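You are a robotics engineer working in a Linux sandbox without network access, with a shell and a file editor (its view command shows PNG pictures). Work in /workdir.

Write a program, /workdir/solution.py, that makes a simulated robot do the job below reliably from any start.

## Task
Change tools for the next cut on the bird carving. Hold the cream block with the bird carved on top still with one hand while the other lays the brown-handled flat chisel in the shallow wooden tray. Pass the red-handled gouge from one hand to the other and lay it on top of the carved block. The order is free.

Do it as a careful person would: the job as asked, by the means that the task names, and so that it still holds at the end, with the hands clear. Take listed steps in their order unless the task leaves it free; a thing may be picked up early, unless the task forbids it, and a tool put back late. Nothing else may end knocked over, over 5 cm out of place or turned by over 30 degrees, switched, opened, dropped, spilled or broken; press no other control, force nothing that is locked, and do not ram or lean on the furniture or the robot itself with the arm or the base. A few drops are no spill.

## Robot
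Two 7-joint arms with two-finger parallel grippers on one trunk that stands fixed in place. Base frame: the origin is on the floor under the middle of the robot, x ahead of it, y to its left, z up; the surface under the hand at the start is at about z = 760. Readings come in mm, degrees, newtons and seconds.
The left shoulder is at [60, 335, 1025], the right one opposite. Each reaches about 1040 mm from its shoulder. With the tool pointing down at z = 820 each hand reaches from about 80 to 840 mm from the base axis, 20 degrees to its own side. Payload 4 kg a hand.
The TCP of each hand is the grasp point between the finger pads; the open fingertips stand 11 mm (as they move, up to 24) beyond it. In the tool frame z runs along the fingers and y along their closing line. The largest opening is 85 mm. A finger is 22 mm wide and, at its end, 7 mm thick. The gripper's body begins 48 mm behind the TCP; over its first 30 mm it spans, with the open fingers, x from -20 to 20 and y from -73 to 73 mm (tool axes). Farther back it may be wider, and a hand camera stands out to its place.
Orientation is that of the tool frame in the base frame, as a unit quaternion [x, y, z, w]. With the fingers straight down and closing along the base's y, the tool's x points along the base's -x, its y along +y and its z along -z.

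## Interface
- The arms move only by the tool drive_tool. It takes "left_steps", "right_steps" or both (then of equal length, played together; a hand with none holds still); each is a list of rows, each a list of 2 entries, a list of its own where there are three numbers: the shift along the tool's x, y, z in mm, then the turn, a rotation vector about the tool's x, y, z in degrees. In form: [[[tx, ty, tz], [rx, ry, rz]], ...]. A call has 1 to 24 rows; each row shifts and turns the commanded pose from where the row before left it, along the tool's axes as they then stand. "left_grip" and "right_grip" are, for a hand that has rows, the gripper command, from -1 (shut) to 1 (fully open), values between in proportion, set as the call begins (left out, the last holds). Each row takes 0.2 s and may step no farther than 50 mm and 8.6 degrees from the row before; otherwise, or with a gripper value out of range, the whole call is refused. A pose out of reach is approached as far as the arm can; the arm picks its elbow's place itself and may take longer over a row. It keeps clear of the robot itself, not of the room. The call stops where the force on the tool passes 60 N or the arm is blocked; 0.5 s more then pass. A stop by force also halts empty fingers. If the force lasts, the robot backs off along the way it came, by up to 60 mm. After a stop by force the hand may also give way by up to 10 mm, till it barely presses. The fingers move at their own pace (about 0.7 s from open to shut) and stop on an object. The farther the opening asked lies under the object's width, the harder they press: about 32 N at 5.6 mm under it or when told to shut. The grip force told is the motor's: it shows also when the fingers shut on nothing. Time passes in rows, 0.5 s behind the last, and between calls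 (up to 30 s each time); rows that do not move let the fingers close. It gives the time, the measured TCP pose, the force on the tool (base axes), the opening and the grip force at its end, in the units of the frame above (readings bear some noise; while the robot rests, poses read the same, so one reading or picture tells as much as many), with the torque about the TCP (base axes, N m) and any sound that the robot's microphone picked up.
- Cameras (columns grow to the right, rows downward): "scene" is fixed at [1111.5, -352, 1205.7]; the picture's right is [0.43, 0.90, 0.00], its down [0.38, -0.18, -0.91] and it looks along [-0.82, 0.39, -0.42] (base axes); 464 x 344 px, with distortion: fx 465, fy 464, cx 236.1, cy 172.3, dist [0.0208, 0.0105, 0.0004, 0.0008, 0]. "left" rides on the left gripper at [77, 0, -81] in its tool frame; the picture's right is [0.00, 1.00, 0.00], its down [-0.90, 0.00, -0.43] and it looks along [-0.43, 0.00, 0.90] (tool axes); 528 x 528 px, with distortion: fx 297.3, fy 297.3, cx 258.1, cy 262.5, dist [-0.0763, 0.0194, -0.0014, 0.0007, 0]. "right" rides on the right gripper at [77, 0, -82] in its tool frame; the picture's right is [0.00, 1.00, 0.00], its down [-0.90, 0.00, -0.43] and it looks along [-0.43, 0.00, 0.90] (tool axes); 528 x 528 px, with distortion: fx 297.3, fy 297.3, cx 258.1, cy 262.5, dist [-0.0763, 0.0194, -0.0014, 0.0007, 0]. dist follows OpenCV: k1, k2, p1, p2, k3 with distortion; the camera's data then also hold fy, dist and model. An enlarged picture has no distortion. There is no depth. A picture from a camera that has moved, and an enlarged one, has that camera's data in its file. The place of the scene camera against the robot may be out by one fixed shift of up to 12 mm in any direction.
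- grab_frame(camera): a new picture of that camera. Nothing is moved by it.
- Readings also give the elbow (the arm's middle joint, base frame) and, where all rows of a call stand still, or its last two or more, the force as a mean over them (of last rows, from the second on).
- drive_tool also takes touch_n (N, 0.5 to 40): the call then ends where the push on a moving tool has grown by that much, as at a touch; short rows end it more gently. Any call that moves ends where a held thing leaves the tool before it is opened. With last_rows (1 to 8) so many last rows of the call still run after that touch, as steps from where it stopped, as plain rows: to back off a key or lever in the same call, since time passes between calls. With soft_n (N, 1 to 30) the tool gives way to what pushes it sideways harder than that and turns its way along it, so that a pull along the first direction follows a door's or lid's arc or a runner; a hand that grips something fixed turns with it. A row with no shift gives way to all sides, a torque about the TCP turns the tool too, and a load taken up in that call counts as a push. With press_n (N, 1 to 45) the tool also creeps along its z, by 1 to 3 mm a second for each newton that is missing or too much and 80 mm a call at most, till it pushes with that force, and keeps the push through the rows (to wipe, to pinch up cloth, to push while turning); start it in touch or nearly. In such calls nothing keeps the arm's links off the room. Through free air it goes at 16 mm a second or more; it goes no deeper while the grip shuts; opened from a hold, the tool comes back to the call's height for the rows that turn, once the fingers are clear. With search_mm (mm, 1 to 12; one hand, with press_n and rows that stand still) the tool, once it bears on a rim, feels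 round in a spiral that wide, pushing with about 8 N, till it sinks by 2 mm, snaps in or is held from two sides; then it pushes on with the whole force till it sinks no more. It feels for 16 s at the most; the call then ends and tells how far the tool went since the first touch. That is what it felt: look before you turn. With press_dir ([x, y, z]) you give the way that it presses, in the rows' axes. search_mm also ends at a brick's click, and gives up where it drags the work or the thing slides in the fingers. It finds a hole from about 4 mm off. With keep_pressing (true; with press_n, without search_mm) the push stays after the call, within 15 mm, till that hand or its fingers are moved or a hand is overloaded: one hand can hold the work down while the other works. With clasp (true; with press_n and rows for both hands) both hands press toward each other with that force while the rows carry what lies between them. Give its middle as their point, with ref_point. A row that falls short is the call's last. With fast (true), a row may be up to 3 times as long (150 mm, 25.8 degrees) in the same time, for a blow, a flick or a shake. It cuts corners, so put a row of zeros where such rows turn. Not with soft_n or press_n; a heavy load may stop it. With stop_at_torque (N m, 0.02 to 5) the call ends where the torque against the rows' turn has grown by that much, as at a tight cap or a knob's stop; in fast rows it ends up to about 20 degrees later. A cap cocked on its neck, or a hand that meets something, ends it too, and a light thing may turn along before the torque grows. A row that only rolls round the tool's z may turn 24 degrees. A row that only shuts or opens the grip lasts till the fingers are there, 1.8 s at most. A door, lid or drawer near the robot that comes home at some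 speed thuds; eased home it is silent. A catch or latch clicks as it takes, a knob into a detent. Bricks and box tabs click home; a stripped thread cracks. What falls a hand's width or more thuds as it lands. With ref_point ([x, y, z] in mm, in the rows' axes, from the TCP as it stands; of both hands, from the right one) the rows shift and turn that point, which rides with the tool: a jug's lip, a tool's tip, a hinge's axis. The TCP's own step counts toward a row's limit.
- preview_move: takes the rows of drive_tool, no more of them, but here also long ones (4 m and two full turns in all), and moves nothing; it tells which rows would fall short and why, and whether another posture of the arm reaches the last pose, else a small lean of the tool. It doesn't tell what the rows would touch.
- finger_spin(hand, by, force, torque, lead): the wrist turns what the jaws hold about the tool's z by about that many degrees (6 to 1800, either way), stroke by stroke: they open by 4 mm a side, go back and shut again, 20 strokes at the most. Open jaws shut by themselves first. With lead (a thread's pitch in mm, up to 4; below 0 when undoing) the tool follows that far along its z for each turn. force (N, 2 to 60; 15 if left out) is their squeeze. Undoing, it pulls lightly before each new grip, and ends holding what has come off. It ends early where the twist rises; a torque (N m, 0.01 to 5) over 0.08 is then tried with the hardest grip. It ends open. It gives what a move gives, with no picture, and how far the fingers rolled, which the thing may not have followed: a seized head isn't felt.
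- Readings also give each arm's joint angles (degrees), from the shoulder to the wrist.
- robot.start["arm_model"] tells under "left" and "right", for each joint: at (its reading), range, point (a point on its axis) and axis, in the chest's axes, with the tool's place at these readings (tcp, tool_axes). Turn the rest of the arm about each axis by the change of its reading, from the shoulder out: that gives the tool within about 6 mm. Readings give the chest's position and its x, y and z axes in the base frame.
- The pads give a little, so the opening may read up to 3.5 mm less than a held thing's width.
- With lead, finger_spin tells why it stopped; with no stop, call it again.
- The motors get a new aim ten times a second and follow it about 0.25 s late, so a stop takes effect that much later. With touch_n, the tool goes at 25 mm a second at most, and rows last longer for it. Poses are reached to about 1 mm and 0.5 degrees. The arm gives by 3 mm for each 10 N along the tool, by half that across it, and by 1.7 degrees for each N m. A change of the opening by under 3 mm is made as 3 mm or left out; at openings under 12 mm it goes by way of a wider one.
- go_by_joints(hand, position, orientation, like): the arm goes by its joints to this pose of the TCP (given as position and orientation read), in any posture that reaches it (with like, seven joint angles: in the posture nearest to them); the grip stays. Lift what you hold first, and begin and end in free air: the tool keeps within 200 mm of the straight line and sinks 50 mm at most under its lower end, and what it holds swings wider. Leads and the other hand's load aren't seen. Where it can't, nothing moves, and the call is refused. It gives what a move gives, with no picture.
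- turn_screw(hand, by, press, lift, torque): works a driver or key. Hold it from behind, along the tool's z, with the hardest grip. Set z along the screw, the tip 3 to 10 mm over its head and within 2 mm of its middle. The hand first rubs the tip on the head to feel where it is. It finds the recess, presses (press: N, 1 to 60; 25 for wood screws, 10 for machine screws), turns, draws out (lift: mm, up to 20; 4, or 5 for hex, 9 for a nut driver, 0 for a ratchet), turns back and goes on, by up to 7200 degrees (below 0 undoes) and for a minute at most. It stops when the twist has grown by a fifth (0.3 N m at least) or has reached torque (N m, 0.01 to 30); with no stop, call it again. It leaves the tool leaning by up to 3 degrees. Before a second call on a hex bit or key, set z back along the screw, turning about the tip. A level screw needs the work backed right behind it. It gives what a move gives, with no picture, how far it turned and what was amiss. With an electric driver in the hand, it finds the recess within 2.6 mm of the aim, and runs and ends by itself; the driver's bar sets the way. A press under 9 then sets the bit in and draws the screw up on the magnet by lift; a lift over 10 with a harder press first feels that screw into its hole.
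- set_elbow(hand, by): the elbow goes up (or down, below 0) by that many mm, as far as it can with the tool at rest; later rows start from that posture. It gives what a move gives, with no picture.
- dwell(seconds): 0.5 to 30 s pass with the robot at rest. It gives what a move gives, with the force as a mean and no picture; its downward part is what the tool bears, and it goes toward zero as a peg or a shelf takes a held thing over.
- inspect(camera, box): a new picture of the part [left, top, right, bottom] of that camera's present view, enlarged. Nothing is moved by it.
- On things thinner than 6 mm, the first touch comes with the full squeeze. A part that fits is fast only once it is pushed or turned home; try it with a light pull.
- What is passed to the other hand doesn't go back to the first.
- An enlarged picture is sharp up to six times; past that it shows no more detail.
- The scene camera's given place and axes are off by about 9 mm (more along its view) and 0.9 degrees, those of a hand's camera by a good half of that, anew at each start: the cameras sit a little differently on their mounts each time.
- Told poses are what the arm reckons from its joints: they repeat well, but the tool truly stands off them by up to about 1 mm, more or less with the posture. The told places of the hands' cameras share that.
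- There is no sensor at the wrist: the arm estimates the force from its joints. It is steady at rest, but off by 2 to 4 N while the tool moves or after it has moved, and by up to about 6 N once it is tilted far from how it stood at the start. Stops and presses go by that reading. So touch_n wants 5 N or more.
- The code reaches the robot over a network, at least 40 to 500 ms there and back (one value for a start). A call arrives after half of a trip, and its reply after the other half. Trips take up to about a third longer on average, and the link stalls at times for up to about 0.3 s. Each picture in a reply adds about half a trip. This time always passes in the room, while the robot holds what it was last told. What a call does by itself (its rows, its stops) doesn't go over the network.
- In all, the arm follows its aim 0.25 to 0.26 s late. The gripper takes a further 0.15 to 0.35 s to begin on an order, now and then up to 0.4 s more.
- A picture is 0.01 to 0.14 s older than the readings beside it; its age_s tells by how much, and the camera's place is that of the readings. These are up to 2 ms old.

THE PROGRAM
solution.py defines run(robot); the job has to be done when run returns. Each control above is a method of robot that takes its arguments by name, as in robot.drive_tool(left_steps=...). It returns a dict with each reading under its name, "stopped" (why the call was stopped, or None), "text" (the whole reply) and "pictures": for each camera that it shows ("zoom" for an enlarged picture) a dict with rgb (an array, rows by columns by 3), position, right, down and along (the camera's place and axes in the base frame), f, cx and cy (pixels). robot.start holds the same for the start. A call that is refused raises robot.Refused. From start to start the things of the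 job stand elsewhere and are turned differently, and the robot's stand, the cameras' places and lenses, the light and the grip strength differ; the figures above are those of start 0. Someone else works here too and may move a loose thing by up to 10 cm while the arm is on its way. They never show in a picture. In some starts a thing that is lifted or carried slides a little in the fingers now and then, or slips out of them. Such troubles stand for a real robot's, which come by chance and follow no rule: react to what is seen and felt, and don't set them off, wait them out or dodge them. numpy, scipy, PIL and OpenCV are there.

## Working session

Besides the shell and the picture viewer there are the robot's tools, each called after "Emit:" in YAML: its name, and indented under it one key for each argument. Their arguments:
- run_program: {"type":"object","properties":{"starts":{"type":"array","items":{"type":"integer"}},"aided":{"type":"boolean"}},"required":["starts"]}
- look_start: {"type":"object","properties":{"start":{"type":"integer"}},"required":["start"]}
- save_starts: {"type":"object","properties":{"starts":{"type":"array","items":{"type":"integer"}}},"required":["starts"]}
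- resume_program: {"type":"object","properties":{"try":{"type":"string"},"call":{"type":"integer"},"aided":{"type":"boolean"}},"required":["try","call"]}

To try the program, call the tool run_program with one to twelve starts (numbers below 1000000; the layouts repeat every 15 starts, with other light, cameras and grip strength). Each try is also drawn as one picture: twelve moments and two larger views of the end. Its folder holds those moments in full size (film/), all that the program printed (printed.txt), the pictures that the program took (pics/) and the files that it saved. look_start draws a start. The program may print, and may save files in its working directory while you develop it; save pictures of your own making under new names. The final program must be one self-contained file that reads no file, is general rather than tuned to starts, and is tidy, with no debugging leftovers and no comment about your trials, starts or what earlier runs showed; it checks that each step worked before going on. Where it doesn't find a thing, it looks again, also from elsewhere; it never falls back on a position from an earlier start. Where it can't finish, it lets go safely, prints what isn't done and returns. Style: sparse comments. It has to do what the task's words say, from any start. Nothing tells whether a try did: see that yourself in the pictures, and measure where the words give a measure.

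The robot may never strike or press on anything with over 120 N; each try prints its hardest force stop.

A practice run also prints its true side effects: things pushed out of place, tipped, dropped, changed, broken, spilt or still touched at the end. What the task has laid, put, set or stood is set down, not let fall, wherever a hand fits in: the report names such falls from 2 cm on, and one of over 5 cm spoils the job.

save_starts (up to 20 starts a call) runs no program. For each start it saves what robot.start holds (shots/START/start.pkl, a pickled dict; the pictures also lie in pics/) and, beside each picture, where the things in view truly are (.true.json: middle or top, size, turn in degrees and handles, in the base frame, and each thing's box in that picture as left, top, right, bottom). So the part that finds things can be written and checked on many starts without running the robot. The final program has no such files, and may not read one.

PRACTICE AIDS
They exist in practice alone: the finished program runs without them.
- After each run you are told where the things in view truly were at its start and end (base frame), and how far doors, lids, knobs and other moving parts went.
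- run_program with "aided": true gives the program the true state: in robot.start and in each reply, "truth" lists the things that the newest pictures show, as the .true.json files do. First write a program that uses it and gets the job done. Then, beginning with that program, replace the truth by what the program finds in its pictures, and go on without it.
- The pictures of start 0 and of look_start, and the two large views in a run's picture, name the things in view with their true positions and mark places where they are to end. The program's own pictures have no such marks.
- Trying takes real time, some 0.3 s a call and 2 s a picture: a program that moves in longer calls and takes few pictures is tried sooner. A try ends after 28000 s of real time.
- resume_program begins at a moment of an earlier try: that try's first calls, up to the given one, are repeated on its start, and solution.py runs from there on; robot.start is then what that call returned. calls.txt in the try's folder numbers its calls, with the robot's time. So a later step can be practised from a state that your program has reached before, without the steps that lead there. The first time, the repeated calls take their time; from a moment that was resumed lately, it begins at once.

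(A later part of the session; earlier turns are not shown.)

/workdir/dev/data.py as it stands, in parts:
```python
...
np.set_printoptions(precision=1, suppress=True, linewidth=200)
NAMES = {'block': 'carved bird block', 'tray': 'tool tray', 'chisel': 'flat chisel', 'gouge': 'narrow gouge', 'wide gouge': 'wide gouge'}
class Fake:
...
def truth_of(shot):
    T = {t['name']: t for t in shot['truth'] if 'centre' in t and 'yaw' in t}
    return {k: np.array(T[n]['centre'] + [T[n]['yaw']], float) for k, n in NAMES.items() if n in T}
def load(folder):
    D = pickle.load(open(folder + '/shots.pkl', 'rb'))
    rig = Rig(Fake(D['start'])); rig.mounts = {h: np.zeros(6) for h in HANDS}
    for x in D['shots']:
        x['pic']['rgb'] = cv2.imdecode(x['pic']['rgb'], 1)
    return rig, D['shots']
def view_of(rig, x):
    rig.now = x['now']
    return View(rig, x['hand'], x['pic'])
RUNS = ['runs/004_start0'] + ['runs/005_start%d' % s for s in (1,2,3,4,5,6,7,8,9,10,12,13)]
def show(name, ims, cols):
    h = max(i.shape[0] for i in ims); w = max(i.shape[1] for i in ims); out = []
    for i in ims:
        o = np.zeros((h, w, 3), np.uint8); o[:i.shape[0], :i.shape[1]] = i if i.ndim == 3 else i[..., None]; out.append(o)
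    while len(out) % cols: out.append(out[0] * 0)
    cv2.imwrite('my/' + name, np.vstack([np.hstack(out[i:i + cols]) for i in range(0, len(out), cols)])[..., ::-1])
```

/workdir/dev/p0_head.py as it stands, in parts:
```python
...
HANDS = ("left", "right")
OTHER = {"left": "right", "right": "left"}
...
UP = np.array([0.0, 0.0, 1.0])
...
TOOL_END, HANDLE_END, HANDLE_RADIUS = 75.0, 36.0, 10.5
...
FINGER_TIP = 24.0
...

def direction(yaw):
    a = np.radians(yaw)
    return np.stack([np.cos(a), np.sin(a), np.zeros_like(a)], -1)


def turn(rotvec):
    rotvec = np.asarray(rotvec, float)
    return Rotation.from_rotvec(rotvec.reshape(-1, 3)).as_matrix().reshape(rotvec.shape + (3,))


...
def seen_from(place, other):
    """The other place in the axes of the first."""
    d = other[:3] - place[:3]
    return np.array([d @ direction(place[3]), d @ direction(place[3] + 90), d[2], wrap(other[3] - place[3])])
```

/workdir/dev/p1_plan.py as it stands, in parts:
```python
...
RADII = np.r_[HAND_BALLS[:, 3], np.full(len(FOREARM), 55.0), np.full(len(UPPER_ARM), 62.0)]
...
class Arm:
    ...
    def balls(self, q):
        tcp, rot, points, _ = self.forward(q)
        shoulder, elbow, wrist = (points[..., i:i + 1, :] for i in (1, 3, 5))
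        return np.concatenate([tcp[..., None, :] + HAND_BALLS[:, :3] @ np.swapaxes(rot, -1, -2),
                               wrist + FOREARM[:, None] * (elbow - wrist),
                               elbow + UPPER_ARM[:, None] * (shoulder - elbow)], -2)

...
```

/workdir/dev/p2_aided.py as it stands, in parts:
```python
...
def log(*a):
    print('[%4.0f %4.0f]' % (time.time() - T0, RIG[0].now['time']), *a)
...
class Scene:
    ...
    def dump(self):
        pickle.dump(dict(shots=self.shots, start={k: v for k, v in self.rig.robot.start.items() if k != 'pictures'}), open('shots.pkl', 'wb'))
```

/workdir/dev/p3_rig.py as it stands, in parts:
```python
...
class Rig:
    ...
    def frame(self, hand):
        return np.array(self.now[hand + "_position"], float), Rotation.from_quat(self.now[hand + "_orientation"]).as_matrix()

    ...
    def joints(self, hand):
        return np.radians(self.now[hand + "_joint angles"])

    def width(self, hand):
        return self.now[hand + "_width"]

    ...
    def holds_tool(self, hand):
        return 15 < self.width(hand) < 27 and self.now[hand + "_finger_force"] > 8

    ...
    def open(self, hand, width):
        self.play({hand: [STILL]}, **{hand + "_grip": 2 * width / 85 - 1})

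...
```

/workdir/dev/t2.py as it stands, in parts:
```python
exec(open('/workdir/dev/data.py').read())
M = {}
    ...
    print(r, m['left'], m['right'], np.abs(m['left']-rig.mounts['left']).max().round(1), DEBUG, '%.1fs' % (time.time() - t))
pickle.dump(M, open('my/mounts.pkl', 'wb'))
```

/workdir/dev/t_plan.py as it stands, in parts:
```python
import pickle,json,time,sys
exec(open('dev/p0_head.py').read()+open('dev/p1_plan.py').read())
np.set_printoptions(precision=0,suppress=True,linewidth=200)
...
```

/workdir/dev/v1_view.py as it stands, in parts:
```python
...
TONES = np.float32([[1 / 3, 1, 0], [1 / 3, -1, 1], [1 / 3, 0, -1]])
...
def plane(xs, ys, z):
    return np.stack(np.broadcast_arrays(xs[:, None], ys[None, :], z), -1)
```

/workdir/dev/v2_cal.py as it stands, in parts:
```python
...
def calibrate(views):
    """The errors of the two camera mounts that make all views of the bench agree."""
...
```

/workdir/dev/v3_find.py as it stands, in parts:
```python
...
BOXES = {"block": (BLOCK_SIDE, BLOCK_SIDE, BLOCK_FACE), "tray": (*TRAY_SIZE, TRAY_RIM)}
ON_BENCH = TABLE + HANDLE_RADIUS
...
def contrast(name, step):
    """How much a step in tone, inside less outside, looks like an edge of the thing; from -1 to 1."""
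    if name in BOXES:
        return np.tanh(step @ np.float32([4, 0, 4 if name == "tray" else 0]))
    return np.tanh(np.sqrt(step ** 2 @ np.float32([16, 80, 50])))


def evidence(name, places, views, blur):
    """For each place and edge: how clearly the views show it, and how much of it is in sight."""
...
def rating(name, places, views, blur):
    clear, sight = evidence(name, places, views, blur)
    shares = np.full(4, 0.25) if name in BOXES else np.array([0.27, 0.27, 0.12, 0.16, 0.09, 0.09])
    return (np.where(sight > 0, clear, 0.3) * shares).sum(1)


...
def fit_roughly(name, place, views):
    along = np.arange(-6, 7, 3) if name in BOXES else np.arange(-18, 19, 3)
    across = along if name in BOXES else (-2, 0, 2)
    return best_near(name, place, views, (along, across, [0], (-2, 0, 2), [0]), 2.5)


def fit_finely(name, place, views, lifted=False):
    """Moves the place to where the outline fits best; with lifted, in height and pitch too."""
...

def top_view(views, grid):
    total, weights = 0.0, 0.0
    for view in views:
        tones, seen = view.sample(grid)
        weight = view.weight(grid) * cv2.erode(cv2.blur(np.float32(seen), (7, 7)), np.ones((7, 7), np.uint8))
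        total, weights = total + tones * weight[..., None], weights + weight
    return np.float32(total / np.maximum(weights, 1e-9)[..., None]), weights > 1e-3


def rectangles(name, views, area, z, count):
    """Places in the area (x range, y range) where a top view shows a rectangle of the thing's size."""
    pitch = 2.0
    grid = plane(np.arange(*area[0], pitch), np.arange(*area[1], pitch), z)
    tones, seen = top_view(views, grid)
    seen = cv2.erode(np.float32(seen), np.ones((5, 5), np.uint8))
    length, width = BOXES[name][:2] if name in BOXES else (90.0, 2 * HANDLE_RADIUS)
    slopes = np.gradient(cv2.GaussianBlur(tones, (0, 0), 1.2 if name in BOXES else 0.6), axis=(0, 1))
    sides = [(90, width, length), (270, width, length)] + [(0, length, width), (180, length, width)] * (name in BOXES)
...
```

```bash
cd /workdir; python3 - <<'E'
s=open('dev/v3_find.py').read()
a=s.index('def rectangles(')
s=s[:a]+'''def likeness(name, tones):
    """From 0 to 1: whether the tones could be those of the thing, with or without a sheen on it."""
    light, red, yellow = np.moveaxis(tones, -1, 0)
    margins = {"block": [(light - 0.25) / 2, 0.1 - yellow],
               "tray": [light / 2, yellow],
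               "chisel": [(0.5 - light) / 2, (light + 0.55) / 2, red + 0.06, 0.22 - yellow, 0.22 - red + yellow, 0.12 + red - yellow],
               "gouge": [red - yellow - 0.17],
               "wide gouge": [(light - 0.1) / 2, yellow - red + 0.06]}[name]
    return np.clip(np.min(margins, 0) / 0.08 + 0.5, 0, 1)


def greyer(handle, steel):
    return np.clip((handle - steel) @ np.float32([0, 1, 1]) / 0.25, 0, 1)


def patch(along, across, yaw):
    return plane(along, across, 0.0) @ np.array([direction(yaw), direction(yaw + 90), UP])


HANDLE_PATCH = np.linspace(-68, 28, 49), np.linspace(-6, 6, 7)
STEEL_PATCH = np.linspace(42, 70, 15), np.linspace(-2, 2, 3)


def candidates(name, views, area, z, count):
    """Places in the area (x range, y range) where a top view shows something like the thing."""
    pitch = 2.0
    grid = plane(np.arange(*area[0], pitch), np.arange(*area[1], pitch), z)
    tones, seen = top_view(views, grid)
    seen = cv2.erode(np.float32(seen), np.ones((5, 5), np.uint8))
    slopes = np.gradient(cv2.GaussianBlur(tones, (0, 0), 1.2 if name in BOXES else 0.6), axis=(0, 1))
    like = likeness(name, tones) * seen

    def mean_over(image, along, across, yaw):
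        cells = np.rint(patch(along, across, yaw)[..., :2].reshape(-1, 2) / pitch).astype(int)
        middle = np.abs(cells).max()
        kernel = np.zeros((2 * middle + 1,) * 2, np.float32)
        np.add.at(kernel, tuple(cells.T + middle), 1 / len(cells))
        return cv2.filter2D(np.float32(image), -1, kernel, borderType=cv2.BORDER_CONSTANT)

    def edge(yaw, reach, span):
        over, beside = (contrast(name, -2 * (x * slopes[0] + y * slopes[1])) for x, y, _ in np.float32(direction([yaw, yaw + 90])))
        return mean_over((over - 0.7 * np.abs(beside)) * seen, np.array([reach]), np.linspace(*span, 60), yaw)

    def score(yaw):
        if name in BOXES:
            halves = np.array(BOXES[name][:2]) / 2
            edges = [edge(yaw + 90 * k, halves[k % 2], (-halves[1 - k % 2], halves[1 - k % 2])) for k in range(4)]
            inside = mean_over(like, *(np.linspace(-half, half, 40) for half in halves), yaw)
            return (np.mean(edges, 0) + np.sort(edges, 0)[1]) * inside
        edges = [edge(yaw + 90, HANDLE_RADIUS, (-25, 70)), edge(yaw - 90, HANDLE_RADIUS, (-70, 25))]
        steel = greyer(mean_over(tones, *HANDLE_PATCH, yaw), mean_over(tones, *STEEL_PATCH, yaw))
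        return (np.mean(edges, 0) + np.min(edges, 0)) * mean_over(like, *HANDLE_PATCH, yaw) ** 2 * (0.2 + 0.8 * steel)

    best, best_yaw = np.zeros(seen.shape), np.zeros(seen.shape)
    for yaw in np.arange(0, {"block": 90, "tray": 180}.get(name, 360), 4.0):
        scores = score(yaw)
        best, best_yaw = np.maximum(best, scores), np.where(scores > best, yaw, best_yaw)
    places = []
    while len(places) < count and best.max() > 0.03:
        cell = np.unravel_index(np.argmax(best), best.shape)
        places.append(np.r_[grid[cell], best_yaw[cell], 0])
        global DEBUG; DEBUG = (DEBUG if len(places) > 1 else []) + [round(best.max(), 2)]
        best[np.linalg.norm(grid - grid[cell], axis=-1) < 30] = 0
    return places


def looks(name, place, views):
    """From 0 to 1: how well what lies inside the outline suits the thing."""
    def tones_in(along, across):
        tones, seen = top_view(views, place[:3] + patch(along, across, place[3]))
        return tones[seen] if seen.any() else np.zeros((1, 3)), tones, seen

    if name in BOXES:
        spans = (np.arange(-0.38 * side, 0.38 * side, 1.5) for side in BOXES[name][:2])
        inside, tones, seen = tones_in(*spans)
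        relief = np.abs(tones[..., 0] - cv2.medianBlur(tones[..., 0], 5))[seen].mean() if seen.any() else 0
        DEBUG2.append(relief)
        return likeness(name, inside).mean() * (min(relief / 0.012, 1) ** 2 if name == "block" else 1)
    handle, (steel, _, steel_seen) = tones_in(*HANDLE_PATCH)[0], tones_in(*STEEL_PATCH)
    DEBUG2.append(greyer(np.median(handle, 0), np.median(steel, 0)))
    return likeness(name, handle).mean() * (greyer(np.median(handle, 0), np.median(steel, 0)) if steel_seen.mean() > 0.4 else 0.7)
DEBUG2 = []
'''
s=s.replace("def direction(yaw)","def direction(yaw)")
s=s.replace('''    return (np.where(sight > 0, clear, 0.3) * shares).sum(1)''','''    return (np.where(sight > 0, clear, 0.3) * shares).sum(1)''')
s=s.replace("along = np.arange(-6, 7, 3) if name in BOXES else np.arange(-18, 19, 3)","along = np.arange(-6, 7, 3) if name in BOXES else np.arange(-12, 13, 3)")
open('dev/v3_find.py','w').write(s)
s=open('dev/p0_head.py').read()
open('dev/p0_head.py','w').write(s)
E
cat > dev/t6.py <<'E'
exec(open('/workdir/dev/data.py').read())
np.set_printoptions(precision=2)
M = pickle.load(open('my/mounts.pkl', 'rb'))
for r in RUNS:
    rig, shots = load(r); rig.mounts = M[r]
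    views = [view_of(rig, x) for x in shots[:10]]
    T = {}
    for x in shots[:10]: T.update(truth_of(x))
    for name in sys.argv[1:]:
        name = name.replace('_', ' ')
        t = time.time(); out = []
        area = ((220, 920), (-560, 560)) if name != 'wide gouge' else [(c - 130, c + 130) for c in T['tray'][:2]]
        for i, p in enumerate(candidates(name, views, area, BOXES[name][2] if name in BOXES else ON_BENCH + 5 * (name == 'wide gouge'), 3)):
            p, s = fit_roughly(name, p, views)
            p, s = fit_finely(name, p, views); e = seen_from(T[name], p)
            if name in BOXES: m = 90 if name == 'block' else 180; e[3] = (e[3] + m / 2) % m - m / 2
            out.append('d%.2f r%.2f l%.2f(%.3f) %s' % (DEBUG[i], s, looks(name, p, views), DEBUG2[-1], ('e%s' % e[[0, 1, 3]].round(1)) if np.hypot(*e[:2]) < 60 else p[:2].round()))
        print(r[14:], name, '%.1fs' % (time.time() - t), ' | '.join(out[:3]))
E
(python3 dev/t6.py chisel wide_gouge > my/o1.txt &  python3 dev/t6.py block gouge > my/o2.txt; wait); cat my/o1.txt my/o2.txt | sort -s -k2,2 | sed 's/  */ /g; s/\b0\./\./g'
```

```text
0 block 1.7s d1.57 r0.99 l1.00(.031) e[ .4 -1. .2] | d0.34 r0.46 l0.78(.023) e[28.3 .1 4.6] | d0.16 r0.28 l0.51(.021) e[-44.2 -5. 11.8]
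1 block 1.8s d1.53 r1.00 l0.99(.037) e[ .2 -1. . ] | d0.31 r0.45 l0.85(.030) [ 689. -459.] | d0.18 r0.43 l0.98(.028) e[17.8 -1.1 . ]
2 block 1.7s d0.49 r0.57 l1.00(.021) e[ .5 3. -2.4] | d0.15 r0.17 l0.99(.013) [ 274. -420.] | d0.09 r0.23 l0.99(.012) [ 278. -471.]
3 block 1.8s d1.68 r0.99 l1.00(.032) e[1.4 1.1 .2] | d0.67 r0.48 l0.89(.028) [ 699. -462.] | d0.27 r0.41 l0.73(.018) e[ 1. -30. .2]
4 block 1.7s d1.62 r0.99 l1.00(.028) e[-.4 .9 . ] | d0.23 r0.38 l0.90(.025) [ 688. -512.] | d0.22 r0.39 l0.55(.013) e[ 1.2 -51.1 4.4]
5 block 1.7s d1.63 r0.99 l1.00(.026) e[1. .1 . ] | d0.62 r0.42 l0.90(.022) [ 704. -512.] | d0.26 r0.31 l0.56(.017) e[-41.3 .2 -2. ]
6 block 1.7s d1.63 r1.00 l0.99(.033) e[-.3 -.5 -.2] | d0.92 r0.98 l0.06(.003) [762. 476.] | d0.46 r0.41 l0.08(.003) [765. 455.]
7 block 1.7s d1.47 r0.99 l1.00(.032) e[. . .2] | d0.19 r0.25 l0.62(.020) e[-36.9 -4.9 14.6] | d0.13 r0.30 l0.61(.022) e[-3.6 38. 23. ]
8 block 1.8s d1.46 r0.97 l1.00(.024) e[-.2 -.1 -.8] | d0.20 r0.41 l0.93(.019) e[ .6 38.3 .8] | d0.18 r0.57 l0.74(.019) e[ -.6 -26.7 -4.8]
9 block 1.7s d0.54 r0.49 l1.00(.016) e[19.2 2.2 -1.8] | d0.27 r0.40 l0.26(.007) [ 394. -262.] | d0.23 r0.44 l0.66(.018) [ 425. -255.]
10 block 1.8s d1.72 r0.99 l0.99(.032) e[. 2. .4] | d0.26 r0.47 l0.82(.023) e[27.5 2.5 3.2] | d0.21 r0.29 l0.10(.004) [731. 467.]
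12 block 1.8s d1.61 r1.00 l0.99(.033) e[ 2.3 1.2 -.8] | d0.23 r0.45 l0.82(.025) e[28.8 .9 1.2] | d0.16 r0.42 l0.74(.025) e[ 3.4 29.3 -4. ]
13 block 1.8s d1.41 r0.94 l1.00(.022) e[ 2. .8 -1.2] | d0.33 r0.55 l1.00(.018) e[26.6 -.1 2. ] | d0.22 r0.19 l0.05(.003) [768. 435.]
0 chisel 7.8s d1.46 r0.85 l1.00(1.000) e[-2.9 .3 .2] | d1.07 r0.67 l0.84(1.000) [ 547. -260.] | d0.91 r0.62 l0.71(1.000) [ 433. -285.]
1 chisel 8.0s d1.40 r0.83 l1.00(1.000) e[-2.2 -1. -.2] | d1.11 r0.77 l0.79(1.000) [ 828. -206.] | d1.00 r0.82 l0.59(1.000) [ 795. -212.]
2 chisel 8.2s d1.33 r0.79 l1.00(1.000) e[-1.4 -.3 -.2] | d1.19 r0.88 l0.58(1.000) [ 893. -264.] | d0.94 r0.70 l0.89(1.000) [ 887. -176.]
3 chisel 8.2s d1.39 r0.83 l1.00(1.000) e[-1.2 -1.2 -.6] | d1.22 r0.84 l0.67(1.000) [ 823. -213.] | d1.19 r0.79 l0.84(1.000) [ 800. -205.]
4 chisel 8.4s d1.39 r0.80 l1.00(1.000) e[-.4 .3 -.6] | d1.32 r0.76 l0.82(1.000) [ 831. -257.] | d1.16 r0.85 l0.81(1.000) [ 800. -264.]
5 chisel 8.2s d1.27 r0.78 l0.97(1.000) e[-1.7 1.1 -1.8] | d1.23 r0.66 l0.92(1.000) [ 403. -358.] | d1.16 r0.77 l0.82(1.000) [ 829. -257.]
6 chisel 8.1s d1.14 r0.84 l0.55(1.000) [ 821. -316.] | d1.12 r0.83 l0.84(1.000) e[-1.7 .1 -1. ] | d1.07 r0.67 l0.91(.984) [ 312. -179.]
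7 chisel 8.3s d1.48 r0.65 l0.89(1.000) [ 504. -271.] | d1.39 r0.80 l0.99(1.000) e[-1.9 .2 .2] | d1.20 r0.84 l0.63(1.000) [ 845. -265.]
8 chisel 8.5s d1.42 r0.85 l0.94(1.000) e[-.7 .1 -.2] | d1.26 r0.87 l0.58(1.000) [ 873. -264.] | d1.14 r0.59 l0.97(1.000) [334. -89.]
9 chisel 8.0s d1.50 r0.85 l0.99(1.000) e[-.9 -.2 .2] | d1.47 r0.67 l0.90(1.000) [ 486. -346.] | d1.14 r0.83 l0.60(1.000) [ 846. -215.]
10 chisel 8.2s d1.32 r0.80 l0.98(1.000) e[-.8 -.7 -1. ] | d1.19 r0.78 l0.88(1.000) [309. 45.] | d1.18 r0.85 l0.63(1.000) [ 824. -313.]
12 chisel 8.0s d1.35 r0.69 l0.92(1.000) [ 468. -329.] | d1.34 r0.82 l0.96(1.000) e[-1.1 -1.5 -1. ] | d1.17 r0.86 l0.61(1.000) [ 871. -314.]
13 chisel 8.3s d1.19 r0.78 l0.40(1.000) [ 880. -314.] | d1.15 r0.63 l0.95(1.000) [ 779. -526.] | d1.14 r0.60 l0.49(.501) [ 755. -523.]
0 gouge 8.5s d1.78 r0.88 l1.00(1.000) e[-40.5 -.5 178.8] | d1.76 r0.97 l1.00(1.000) e[-2. -.6 . ] | d0.77 r0.62 l0.84(1.000) [448. 150.]
1 gouge 8.1s d1.73 r0.84 l1.00(1.000) e[ -40.6 -.7 -179.4] | d1.71 r0.98 l1.00(1.000) e[-1.3 -.2 .2] | d0.70 r0.67 l0.90(1.000) e[14.2 -.8 .6]
2 gouge 8.0s d1.72 r0.94 l1.00(1.000) e[-.6 .3 .4] | d1.70 r0.81 l1.00(1.000) e[ -39.4 -.1 -179.2] | d0.70 r0.68 l0.94(1.000) e[12. -. .]
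3 gouge 8.1s d1.78 r0.97 l1.00(1.000) e[-2.4 .3 . ] | d1.78 r0.83 l1.00(1.000) e[ -41.3 -.3 -178.4] | d0.70 r0.69 l0.93(1.000) e[10.5 -.2 -.8]
4 gouge 8.0s d1.75 r0.97 l1.00(1.000) e[-2.9 1.3 -.4] | d1.74 r0.87 l1.00(1.000) e[ -41.2 .2 -178.4] | d0.75 r0.68 l0.90(1.000) e[13.1 .7 -.8]
5 gouge 8.2s d1.75 r0.84 l1.00(1.000) e[ -40.1 -2. -178.4] | d1.75 r0.95 l1.00(1.000) e[-1.1 -.7 .8] | d0.70 r0.68 l0.91(1.000) e[14.9 -.6 -. ]
6 gouge 8.0s d1.67 r0.82 l1.00(1.000) e[-38.2 1.4 177.6] | d1.66 r0.97 l1.00(1.000) e[-1.4 -.2 .4] | d0.71 r0.69 l0.89(1.000) e[14.7 .4 1.2]
7 gouge 8.3s d1.74 r0.97 l1.00(1.000) e[-.7 .6 .2] | d1.74 r0.82 l1.00(1.000) e[-39.8 .4 179.4] | d0.73 r0.69 l0.90(1.000) e[14.8 -.2 -.6]
8 gouge 8.3s d1.69 r0.81 l1.00(1.000) e[ -41. -1. -178.2] | d1.68 r0.98 l1.00(1.000) e[-2. -1. .2] | d0.68 r0.72 l0.83(1.000) e[19.5 -1.3 -.6]
9 gouge 8.2s d1.74 r0.83 l1.00(1.000) e[-40.3 -.4 179.6] | d1.74 r0.97 l1.00(1.000) e[-1.2 -.3 .8] | d0.72 r0.70 l0.94(1.000) e[11.8 .1 1.2]
10 gouge 8.2s d1.74 r0.83 l1.00(1.000) e[ -41.1 .2 -179.6] | d1.72 r0.97 l1.00(1.000) e[-2.2 .2 -.4] | d0.72 r0.60 l0.98(1.000) e[ -50.5 .9 -179.2]
12 gouge 8.2s d1.74 r0.97 l1.00(1.000) e[-2.2 -1.3 .4] | d1.73 r0.82 l1.00(1.000) e[-41.1 -1. 179.2] | d0.74 r0.61 l0.92(1.000) e[-55.8 -1.3 179.2]
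13 gouge 8.1s d1.76 r0.87 l1.00(1.000) e[ -39.4 .1 -179.2] | d1.76 r0.97 l1.00(1.000) e[-1. .1 -.8] | d0.77 r0.66 l0.83(1.000) e[22. -.5 -.8]
0 wide gouge 1.1s d1.47 r0.87 l1.00(1.000) e[-.8 1.2 .6] | d0.97 r0.61 l0.57(.596) e[ -50.3 .9 -179.8] | d0.70 r0.49 l0.97(1.000) [ 541. -225.]
1 wide gouge 1.2s d1.39 r0.88 l1.00(1.000) e[-.9 .5 .4] | d1.32 r0.65 l0.94(1.000) e[ -51.9 -.4 -178.8] | d0.90 r0.64 l0.78(1.000) e[ 49.4 -19.4 2.8]
2 wide gouge 1.1s d1.37 r0.73 l1.00(1.000) e[ 1.5 .2 -.8] | d0.82 r0.63 l0.60(.600) e[-43. .7 179.6] | d0.52 r0.52 l0.38(.383) [ 555. -209.]
3 wide gouge 1.4s d1.57 r0.88 l1.00(1.000) e[-.9 .8 .4] | d1.33 r0.68 l0.82(.864) e[ -52.1 .7 -180. ] | d0.68 r0.41 l1.00(1.000) [261. 12.]
4 wide gouge 1.1s d1.52 r0.80 l1.00(1.000) e[ 3. .5 -1.2] | d0.86 r0.52 l0.63(.672) e[-59.8 1.3 179.6] | d0.60 r0.50 l0.93(.976) [ 547. -187.]
5 wide gouge 1.2s d1.45 r0.93 l1.00(1.000) e[-1. -.3 . ] | d1.44 r0.70 l0.96(1.000) e[-50.6 .6 179.6] | d0.82 r0.67 l0.83(1.000) [ 242. -294.]
6 wide gouge 1.2s d1.33 r0.83 l1.00(1.000) e[ 2.4 1. -.4] | d1.22 r0.71 l1.00(1.000) e[ -41.5 1.2 -180. ] | d0.53 r0.51 l0.70(.805) [ 437. -213.]
7 wide gouge 1.5s d1.53 r0.84 l1.00(1.000) e[-1.6 .5 -. ] | d1.52 r0.61 l1.00(1.000) e[ -41. -1.5 -177.2] | d0.57 r0.33 l0.96(1.000) [ 361. -337.]
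8 wide gouge 1.2s d1.37 r0.84 l1.00(1.000) e[-2. . .4] | d0.84 r0.68 l0.74(.739) e[ -42.4 -1. -178. ] | d0.71 r0.63 l0.38(.785) e[ 51.2 -13.9 9.2]
9 wide gouge 1.2s d1.22 r0.86 l1.00(1.000) e[-3.9 -.9 .2] | d1.16 r0.64 l0.95(1.000) e[-54.9 -.5 179.8] | d0.45 r0.52 l0.20(.284) [ 349. -343.]
10 wide gouge 1.1s d1.39 r0.85 l1.00(1.000) e[-1.6 1. .8] | d0.89 r0.51 l1.00(1.000) [199. 67.] | d0.82 r0.61 l0.99(1.000) [200. -29.]
12 wide gouge 1.2s d1.55 r0.90 l1.00(1.000) e[-3.4 -.9 -.2] | d1.36 r0.66 l0.90(.960) e[-53.9 -.7 179. ] | d0.54 r0.54 l0.88(1.000) [ 486. -297.]
13 wide gouge 1.3s d1.28 r0.87 l1.00(1.000) e[-1.3 .8 1. ] | d1.20 r0.66 l0.97(1.000) e[-51.4 .4 179.8] | d0.67 r0.55 l0.62(1.000) e[ 44.4 -24.7 7. ]
```

```bash
cd /workdir; cat > dev/t7.py <<'E'
exec(open('/workdir/dev/data.py').read())
M = pickle.load(open('my/mounts.pkl', 'rb')); out = {}
for r in RUNS[int(sys.argv[1])::2]:
    rig, shots = load(r); rig.mounts = M[r]
    views = [view_of(rig, x) for x in shots[:10]]
    T = {}
    for x in shots[:10]: T.update(truth_of(x))
    out[r] = []
    for p in candidates('chisel', views, ((220, 920), (-560, 560)), ON_BENCH, 8):
        p, s = fit_finely('chisel', fit_roughly('chisel', p, views)[0], views); e = seen_from(T['chisel'], p)
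        out[r].append((p, np.hypot(*e[:2]) < 8 and abs(e[3]) < 10))
pickle.dump(out, open('my/cand%s.pkl' % sys.argv[1], 'wb'))
E
python3 dev/t7.py 0 & python3 dev/t7.py 1; wait
cat > dev/t8.py <<'E'
exec(open('/workdir/dev/data.py').read())
np.set_printoptions(precision=2)
M = pickle.load(open('my/mounts.pkl', 'rb')); C = {**pickle.load(open('my/cand0.pkl', 'rb')), **pickle.load(open('my/cand1.pkl', 'rb'))}
rows = []
for r in RUNS:
    rig, shots = load(r); rig.mounts = M[r]
    views = [view_of(rig, x) for x in shots[:10]]
    for p, ok in C[r]:
        cl, si = evidence('chisel', p[None], views, 1.0)
        t, s = top_view(views, p[:3] + patch(*HANDLE_PATCH, p[3])); st = top_view(views, p[:3] + patch(*STEEL_PATCH, p[3]))[0]
        im = top_view(views, p[:3] + patch(np.arange(95, -95, -1.), np.arange(25, -25, -1.), p[3]))[0]
        im = np.clip(np.exp(im @ np.linalg.inv(TONES)) * [110, 90, 75], 0, 255).astype(np.uint8)
        rows.append((ok, np.prod(np.clip(cl[0], .01, 1)) ** (1 / 6) * looks('chisel', p, views), r[14:], p[:2].round(), cl[0], np.median(t[s], 0), t.std(0).mean(0), np.median(st, (0, 1)), im))
rows.sort(key=lambda x: (-x[0], -x[1]))
for x in rows[:30]: print(int(x[0]), '%.2f' % x[1], *x[2:-1])
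show('b.png', [x[-1] for x in rows[:90]], 30)
E
python3 dev/t8.py | sed 's/  */ /g; s/\b0\./\./g'
```

```text
Traceback (most recent call last):
  File "/workdir/dev/t8.py", line 14, in <module>
    rows.sort(key=lambda x: (-x[0], -x[1]))
    ~~~~~~~~~^^^^^^^^^^^^^^^^^^^^^^^^^^^^^^
  File "/workdir/dev/t8.py", line 14, in <lambda>
    rows.sort(key=lambda x: (-x[0], -x[1]))
                             ^^^^^
TypeError: The numpy boolean negative, the `-` operator, is not supported, use the `~` operator or the logical_not function instead.
```

View /workdir/my/b.png

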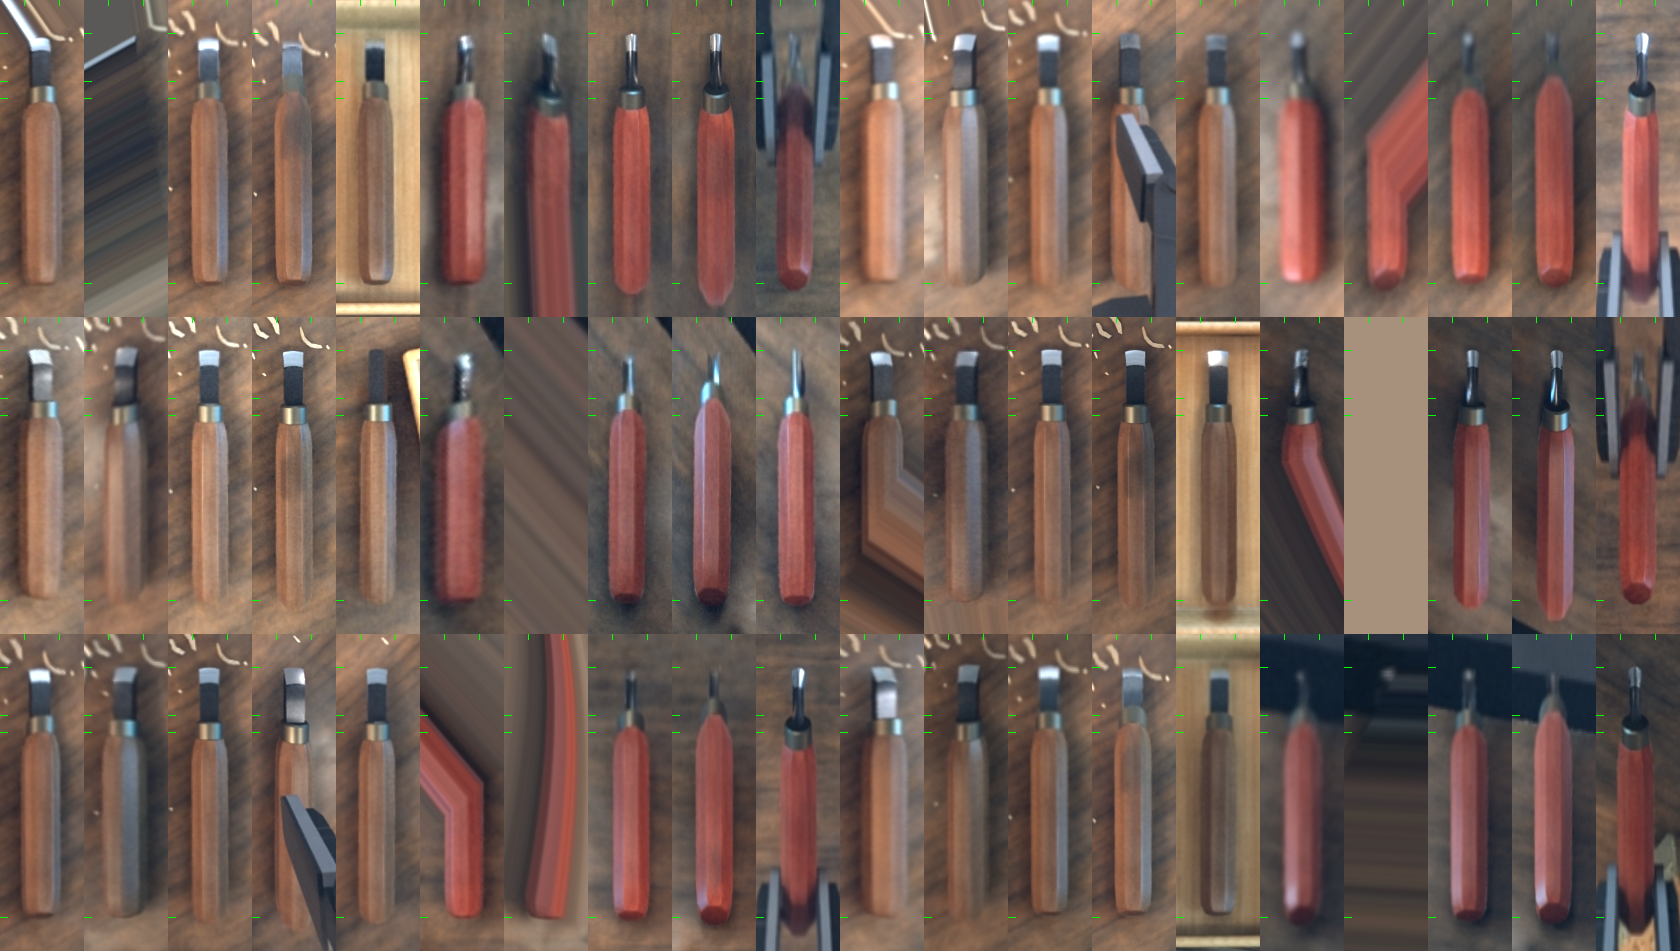

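```bash
cd /workdir; sed -i 's/(-x\[0\], -x\[1\])/(-int(x[0]), -x[1])/' dev/t8.py; rm my/b.png; python3 dev/t8.py | sed 's/  */ /g; s/\b0\./\./g'
```

```text
1 .84 0 [657. 72.] [.83 .93 .6 .84 .97 .93] [.13 .11 .06] [.03 .01 .01] [-.08 -.22 -.2 ]
1 .82 1 [557. 71.] [.81 .9 .61 .83 .97 .86] [.07 .07 .02] [.03 .01 .01] [-.18 -.28 -.22]
1 .82 9 [608. 71.] [.87 .91 .58 .82 .95 .91] [.11 .09 .03] [.03 .01 .01] [-.08 -.18 -.18]
1 .82 3 [557. 70.] [.79 .93 .59 .81 .97 .88] [.14 .09 .05] [.03 .01 .01] [-.13 -.22 -.19]
1 .81 4 [559. 21.] [.77 .85 .65 .75 .96 .91] [.14 .08 .03] [.03 .02 .02] [-.15 -.19 -.18]
1 .81 8 [608. 21.] [.81 .88 .83 .76 .96 .92] [.13 .05 .01] [.02 .02 .02] [-.17 -.21 -.2 ]
1 .80 2 [658. 21.] [.75 .81 .67 .77 .93 .88] [.16 .09 .02] [.04 .01 .01] [-.1 -.15 -.16]
1 .79 7 [607. 22.] [.8 .84 .66 .7 .93 .9 ] [.11 .1 .04] [.02 .01 .01] [-.04 -.18 -.16]
1 .79 12 [607. -30.] [.79 .88 .64 .76 .97 .9 ] [.1 .11 .05] [.03 .02 .02] [-.09 -.19 -.17]
1 .78 10 [558. -29.] [.78 .86 .58 .74 .97 .91] [.17 .11 .06] [.03 .02 .02] [-.23 -.22 -.2 ]
1 .75 5 [558. 23.] [.77 .82 .55 .75 .96 .83] [.16 .08 .04] [.03 .03 .02] [-.16 -.2 -.18]
1 .74 0 [653. 74.] [.79 .91 .37 .73 .92 .91] [.13 .11 .06] [.06 .01 .01] [-.09 -.21 -.2 ]
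1 .69 6 [558. -28.] [.81 .89 .59 .81 .96 .91] [.12 .06 .02] [.04 .02 .02] [-.3 -.25 -.22]
1 .65 7 [603. 23.] [.78 .79 .29 .57 .9 .88] [.11 .1 .03] [.06 .02 .01] [-.04 -.17 -.15]
1 .63 13 [607. -29.] [.81 .87 .67 .79 .97 .89] [.09 .05 . ] [.04 .03 .02] [-.24 -.23 -.21]
1 .60 2 [653. 24.] [.71 .78 .31 .38 .84 .86] [.15 .09 .03] [.09 .02 .02] [-.11 -.14 -.14]
1 .52 5 [553. 26.] [.74 .76 .3 .17 .87 .9 ] [.16 .1 .05] [.07 .03 .02] [-.15 -.19 -.17]
1 .52 10 [553. -27.] [.74 .82 .26 .17 .93 .92] [.17 .11 .06] [.07 .03 .02] [-.23 -.21 -.19]
1 .47 4 [554. 24.] [.73 .82 .21 .11 .85 .93] [.14 .09 .04] [.07 .02 .02] [-.13 -.17 -.17]
0 .74 8 [394. -85.] [.85 .79 .46 .73 .92 .95] [-.05 .09 .12] [.16 .02 .04] [-.32 -.27 -.21]
0 .68 10 [309. 45.] [.84 .73 .48 .81 .9 .94] [.07 .05 .08] [.21 .03 .07] [-. -.18 -.16]
0 .67 7 [ 849. -226.] [.9 .77 .84 .4 .88 1. ] [-.02 .04 .03] [.09 .08 .03] [-.05 -.57 .07]
0 .64 4 [ 800. -264.] [.97 .93 .9 .36 .88 .98] [-.07 .04 .04] [.07 .1 .05] [-.06 -.54 .06]
0 .60 3 [368. 50.] [.88 .71 .38 .59 .73 .82] [-.08 .08 .09] [.29 .02 .07] [ .02 -.19 -.15]
0 .60 9 [ 462. -296.] [.78 .58 .39 .8 .83 .86] [.09 .08 .12] [.29 .03 .04] [-.24 -.18 -.19]
0 .60 7 [ 445. -261.] [.79 .72 .43 .69 .89 .9 ] [.04 .08 .11] [.29 .04 .08] [-.21 -.19 -.16]
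0 .56 12 [ 846. -306.] [.97 .98 .25 .36 .83 1. ] [-.04 .05 .03] [.06 .08 .03] [-.25 -.51 .05]
0 .56 10 [ 799. -275.] [.83 .77 .31 .42 .87 1. ] [-.01 .05 .04] [.07 .08 .03] [-.04 -.54 .08]
0 .55 5 [ 799. -225.] [.81 .8 .34 .37 .82 1. ] [-.02 .02 .03] [.08 .06 .02] [-.13 -.53 .07]
0 .55 13 [ 845. -301.] [.9 .95 .32 .39 .95 1. ] [-.04 .02 .03] [.06 .08 .04] [-.13 -.54 .05]
```

```bash
cd /workdir; cat > dev/v1_view.py <<'E'


# ---------------------------------------------------------------- pictures

TONES = np.float32([[1 / 3, 1, 0], [1 / 3, -1, 1], [1 / 3, 0, -1]])


def box(xs, ys, zs):
    return np.array(list(itertools.product(xs, ys, zs)), float)


def plane(xs, ys, z):
    return np.stack(np.broadcast_arrays(xs[:, None], ys[None, :], z), -1)


class View:
    """A picture from a hand's camera, with the robot's own parts masked out.

    Its tones are lightness, redness and yellowness, on a log scale and relative to the bench.
    """

    def __init__(self, rig, hand, picture):
        self.hand, self.picture = hand, picture
        self.raw = cv2.GaussianBlur(np.log(np.float32(picture["rgb"]) + 8) @ TONES, (0, 0), 0.7)
        self.level = np.median(self.raw[:len(self.raw) // 2], (0, 1))
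        half = rig.width(hand) / 2
        tip = FINGER_TIP + 3 - 13 * (half / 42.5) ** 2.5
        parts = [box((-22, 22), (-75, 75), (-70, -42))]
        for side in (-1, 1):
            parts.append(np.r_[box((-14, 14), (side * (half - 1), side * (half + 11)), (-25, tip)),
                               box((-20, 20), (side * (half - 3), side * (half + 38)), (-48, -22))])
        position, rot = rig.frame(hand)
        self.gripper = [position + corners @ rot.T for corners in parts]
        self.other_arm = rig.arms[OTHER[hand]].balls(rig.joints(OTHER[hand]))

    def placed(self, mount):
        """Place and axes of the camera, given the shift and the turn (in milliradians) of its mount."""
        told = np.array([self.picture[key] for key in ("right", "down", "along")], float).T
        return self.picture["position"] + told @ mount[:3], told @ turn(mount[3:] / 1000)

    def adjust(self, mount, usual_level):
        self.eye, self.axes = self.placed(mount)
        leeway = np.float32([0.2, 0.05, 0.05])
        self.tones = self.raw - np.clip(self.level, usual_level - leeway, usual_level + leeway)
        self.clear = np.ones(self.raw.shape[:2], np.uint8)
        for corners in self.gripper:
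            self.hide(corners)
        for pixel, depth, radius in zip(self.pixels(self.other_arm), (self.other_arm - self.eye) @ self.axes[:, 2], RADII):
            if depth > radius:
                cv2.circle(self.clear, tuple(map(int, pixel)), int(self.picture["f"] * radius / depth), 0, -1)

    def hide(self, corners):
        cv2.fillConvexPoly(self.clear, cv2.convexHull(np.int32(self.pixels(corners))), 0)

    def pixels(self, points):
        lens = self.picture
        k1, k2, p1, p2 = np.float32(lens.get("dist", np.zeros(4))[:4])
        local = (np.float32(points) - np.float32(self.eye)) @ np.float32(self.axes)
        depth = np.maximum(local[..., 2], np.hypot(local[..., 0], local[..., 1]) / 3 + 1e-3)
        x, y = local[..., 0] / depth, local[..., 1] / depth
        r2 = x * x + y * y
        radial = 1 + k1 * r2 + k2 * r2 * r2
        u = lens["cx"] + lens["f"] * (x * radial + 2 * p1 * x * y + p2 * (r2 + 2 * x * x))
        v = lens["cy"] + lens.get("fy", lens["f"]) * (y * radial + p1 * (r2 + 2 * y * y) + 2 * p2 * x * y)
        return np.float32(np.stack([u, v], -1))

    def sample(self, points):
        """Tones at a grid of points, and whether each is in sight."""
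        pixels = self.pixels(points).reshape(len(points), -1, 2)
        tones = cv2.remap(self.tones, pixels, None, cv2.INTER_LINEAR, borderMode=cv2.BORDER_REPLICATE)
        seen = cv2.remap(self.clear, pixels, None, cv2.INTER_NEAREST)
        return tones.reshape(points.shape), seen.reshape(points.shape[:-1]) > 0

    def weight(self, points):
        """How well points are seen: best from close by and from straight above."""
        rays = self.eye - points
        distance = np.linalg.norm(rays, axis=-1)
        return (rays[..., 2] / distance) ** 4 * (300 / distance) ** 2


def top_view(views, grid):
    """Tones on a level grid, blended from all views, and where there are any."""
    total, weights = 0.0, 0.0
    for view in views:
        tones, seen = view.sample(grid)
        weight = view.weight(grid) * seen * cv2.blur(np.float32(seen), (15, 15)) ** 4
        total, weights = total + tones * weight[..., None], weights + weight
    return np.float32(total / np.maximum(weights, 1e-9)[..., None]), weights > 1e-4
E
python3 - <<'E'
s=open('/workdir/dev/v3_find.py').read()
a=s.index('def top_view('); b=s.index('def likeness(')
s=s[:a]+s[b:]
a=s.index('def looks(')
s=s[:a]+'''def looks(name, place, views):
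    """From 0 to 1: how well what lies inside the outline suits the thing."""
    def inside(along, across):
        grid = patch(along, across, place[3])
        return top_view(views, place[:3] + grid + along[:, None, None] * np.sin(np.radians(place[4])) * UP)

    if name in BOXES:
        tones, seen = inside(*(np.arange(-0.38 * side, 0.38 * side, 1.5) for side in BOXES[name][:2]))
        if not seen.any():
            return 0.0
        relief = np.abs(tones[..., 0] - cv2.medianBlur(tones[..., 0], 5))[seen].mean()
        return min(likeness(name, tones[seen]).mean() / 0.65, 1) * (min(relief / 0.012, 1) ** 2 if name == "block" else 1)
    (handle, seen), (steel, steel_seen) = inside(*HANDLE_PATCH), inside(*STEEL_PATCH)
    rows = handle[seen.all(1)]
    if len(rows) < 3:
        return 0.0
    uneven = np.linalg.norm(rows.std(0).mean(0) * [2.5, 8, 6] * ([1, 0.4, 1] if name == "gouge" else 1))
    grey = greyer(rows.mean((0, 1)), np.median(steel[steel_seen], 0)) if steel_seen.mean() > 0.5 else 0.8
    DEBUG2[:] = [likeness(name, rows).mean(), uneven, grey]
    return likeness(name, rows).mean() * np.exp(-1.5 * uneven ** 2) * (0.4 + 0.6 * grey)


def judge(name, place, views):
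    """How clear the visible edges are, how well the inside suits, and what share of the outline is in sight."""
    clear, sight = (row[0] for row in evidence(name, place[None], views, 1.0))
    if (sight > 0).sum() < 2:
        return 0.0, 0.0, 0.0
    DEBUG3[:] = np.where(sight > 0, clear, np.nan)
    return np.exp(np.log(np.maximum(clear[sight > 0], 0.08)).mean()), looks(name, place, views), sight.mean()
DEBUG2 = []; DEBUG3 = []
'''
s=s.replace("across = along if name in BOXES else (-2, 0, 2)","across = along if name in BOXES else (-4, -2, 0, 2, 4)")
open('/workdir/dev/v3_find.py','w').write(s)
s=open('/workdir/dev/data.py').read()
s=s.replace('''    return rig, D['shots']
''','''    shots = D['shots']
    M = pickle.load(open('my/mounts.pkl', 'rb'))
    rig.level = {h: np.median([raw_view(rig, x).level for x in shots[:10] if x['hand'] == h], 0) for h in HANDS}
    rig.mounts = M[folder] if folder in M else calibrate([view_of(rig, x) for x in shots[:10]])
    return rig, shots
def raw_view(rig, x):
    rig.now = x['now']
    return View(rig, x['hand'], x['pic'])
''').replace('''    rig.now = x['now']
    return View(rig, x['hand'], x['pic'])
RUNS''','''    v = raw_view(rig, x); v.adjust(rig.mounts[x['hand']], rig.level[x['hand']])
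    return v
RUNS''').replace("[T[n]['yaw']], float)","[T[n]['yaw'], 0], float)")
open('/workdir/dev/data.py','w').write(s)
E
cat > dev/t9.py <<'E'
exec(open('/workdir/dev/data.py').read())
np.set_printoptions(precision=2)
rng = np.random.default_rng(0); stats = {}
for r in RUNS:
    rig, shots = load(r)
    for i, x in enumerate(shots):
        if not x['tag'].startswith('check'): continue
        name = x['tag'][6:]; T = truth_of(x)
        if name not in T: continue
        v = view_of(rig, x); t = T[name].copy(); kind = name
        if name in BOXES: t[2] = BOXES[name][2]
        else:
            t[2] = {771: 770.5, 776: 775.5}.get(t[2], t[2]); kind += {770.5: ' bench', 775.5: ' tray'}.get(t[2], ' air' if t[2] < 825 else ' block')
        if rig.holds_tool(x['hand']):
            kind += ' loaded'; p = T['chisel' if name == 'tray' else 'gouge']
            v.hide(p[:3] + box((-82, 82), (-14, 14), (-14, 14)) @ np.array([direction(p[3]), direction(p[3] + 90), UP]))
        p0 = t + rng.uniform(-1, 1, 5) * [3, 3, 0, 2, 0]
        p, s = fit_finely(name, fit_roughly(name, p0, [v])[0], [v]); e = seen_from(t, p)[[0, 1, 3]]
        j = judge(name, p, [v]); d2 = np.array(DEBUG2); d3 = np.array(DEBUG3)
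        w = []
        for k in range(4):
            a = rng.uniform(0, 360); q = t + np.r_[rng.uniform(20, 90) * direction(a), rng.uniform(-10, 10), 0]
            q, _ = fit_finely(name, fit_roughly(name, q, [v])[0], [v])
            if np.linalg.norm(q[:2] - t[:2]) > 8: w.append(judge(name, q, [v]))
        stats.setdefault(kind, []).append((e, j, w))
        if np.abs(e).max() > 4 or j[0] < .6 or j[1] < .55: print(r[14:], i, kind, e, np.array(j), d3, d2 if name not in BOXES else '')
for k, rows in sorted(stats.items()):
    e = np.array([x[0] for x in rows]); j = np.array([x[1] for x in rows]); w = np.array([y for x in rows for y in x[2]])
    print(k, len(e), 'mean', e.mean(0), 'sd', e.std(0), 'min judge', j.min(0), 'min q %.2f' % (j[:, 0] * j[:, 1]).min(), 'wrong edges', np.sort(w[:, 0])[-3:], 'wrong q', np.sort(w[:, 0] * w[:, 1])[-3:])
E
python3 dev/t9.py | sed 's/  */ /g; s/\b0\./\./g'
```

```text
0 35 chisel tray [4.91 1.38 .43] [.64 .83 1. ] [.89 .59 .88 .35 .72 .58] [.92 .26 1. ]
1 20 gouge bench [-4.31 -.43 .4 ] [.93 .79 1. ] [.98 .94 .82 1. .93 .9 ] [1. .4 1. ]
1 25 gouge air [ .05 -1.94 -4.31] [.85 .68 .46] [.89 .76 .97 nan nan .8 ] [1. .42 .8 ]
2 12 chisel bench [-4.63 .59 .31] [.67 .83 1. ] [.78 .86 .2 .83 .88 .93] [.91 .25 1. ]
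2 13 chisel bench [-10.95 3.05 -.48] [.83 . .29] [ nan .9 nan nan .75 .84] [.93 .39 .06]
2 35 block loaded [ 1. -.54 .11] [.57 1. .44] [.79 .91 .47 .33] 
4 42 gouge air [-4.14 .8 -1.94] [.95 .87 .67] [.98 .97 nan .99 .98 .85] [1. .31 1. ]
5 30 gouge block [5.63 .38 .55] [.72 .87 1. ] [.99 .99 1. .29 .62 .8 ] [1. .3 1. ]
6 18 chisel tray [ 5.29 -.29 .14] [.71 .86 1. ] [.97 .83 .27 .8 .92 .83] [.99 .3 1. ]
6 30 gouge block [-9.1 -.48 1.11] [.63 .45 1. ] [.9 .97 .99 .16 .76 .56] [.93 .7 1. ]
7 12 chisel bench [-5. -.51 .15] [.68 .84 1. ] [.76 .87 .21 .87 .93 .88] [.91 .23 1. ]
7 13 chisel bench [-4.85 -.21 .41] [.85 .76 .83] [.72 .93 nan .89 .85 .86] [.91 .35 1. ]
7 24 gouge air [-6.35 .71 .17] [.83 .97 .71] [.97 .96 .4 .99 .94 .92] [1. .13 1. ]
7 25 gouge air [-7.18 -.79 .33] [.95 .92 .67] [.95 .97 nan .99 .93 .92] [1. .23 1. ]
7 29 block loaded [-.38 -2.67 4.65] [.9 1. .25] [.78 .97 .95 .9 ] 
7 30 gouge block [-4.6 .17 .06] [.95 .95 1. ] [.99 .98 .87 .99 .94 .92] [1. .19 1. ]
8 13 chisel bench [ 6.54 -1.55 3.32] [.62 .41 .58] [.37 .83 nan .86 .5 .71] [.84 .7 1. ]
8 31 gouge air [-5.17 .22 -.12] [.94 .94 .67] [.98 .94 nan .99 .9 .92] [1. .21 1. ]
8 36 gouge block [-4.96 -.14 .28] [.93 .96 1. ] [.99 .99 .83 1. .95 .84] [1. .17 1. ]
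9 18 chisel tray [-4.1 .58 -. ] [.67 .69 1. ] [.92 .81 .48 .4 .89 .74] [1. .49 1. ]
9 25 gouge bench [-4.25 -1.12 -.17] [.91 .9 1. ] [.98 .99 1. .99 .83 .71] [1. .27 1. ]
9 26 gouge bench [-4.04 -.21 1.01] [.9 .85 1. ] [.97 .98 .96 .99 .88 .67] [1. .33 1. ]
10 25 gouge air [-4.19 1.79 .12] [.92 .85 .71] [.97 .97 nan .99 .78 .9 ] [.98 .31 1. ]
12 25 gouge air [-5.68 -1.49 .07] [.9 .97 .71] [.98 1. .79 .96 .94 .77] [1. .15 1. ]
12 29 block loaded [ 1.67 4.35 -.57] [.97 1. .38] [.99 nan .96 nan] 
13 13 chisel bench [-2.12 -1.63 .12] [.67 .52 1. ] [.89 .94 .66 .62 .56 .48] [.79 .53 1. ]
13 20 gouge bench [-.57 -.51 -.52] [.9 .53 1. ] [1. 1. .98 .83 .78 .82] [1. .65 1. ]
13 29 block loaded [ 2.15 2.32 -3.92] [.52 1. .25] [ .95 .99 .99 -.05] 
block 38 mean [-.18 -.19 .17] sd [1.22 1.32 1.24] min judge [.85 1. .31] min q .85 wrong edges [.64 .67 .7 ] wrong q [.64 .67 .7 ]
block loaded 12 mean [.29 .35 .2 ] sd [1.56 1.79 1.81] min judge [.52 1. .25] min q .52 wrong edges [.35 .36 .4 ] wrong q [.31 .35 .4 ]
chisel bench 34 mean [-2.66 -.12 .25] sd [2.45 .93 .6 ] min judge [.61 . .29] min q .00 wrong edges [.47 .48 .49] wrong q [.21 .3 .37]
chisel tray 18 mean [-.94 .38 .13] sd [2.47 .94 .36] min judge [.63 .66 1. ] min q .41 wrong edges [.58 .58 .91] wrong q [.22 .29 .34]
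gouge air 26 mean [-2.25 -.27 -.44] sd [2.43 1.37 1.21] min judge [.63 .64 .42] min q .54 wrong edges [.68 .72 .76] wrong q [.49 .54 .55]
gouge bench 32 mean [-1.56 -.15 .04] sd [1.59 .78 .46] min judge [.79 .53 1. ] min q .47 wrong edges [.54 .56 .67] wrong q [.3 .33 .51]
gouge block 12 mean [-2. .02 -.01] sd [3.37 1.02 .53] min judge [.62 .45 1. ] min q .28 wrong edges [.49 .6 .6 ] wrong q [.26 .29 .46]
tray loaded 14 mean [-.38 .82 . ] sd [1.21 .91 .73] min judge [.78 .73 .44] min q .66 wrong edges [.9 .91 .97] wrong q [.78 .79 .89]
```

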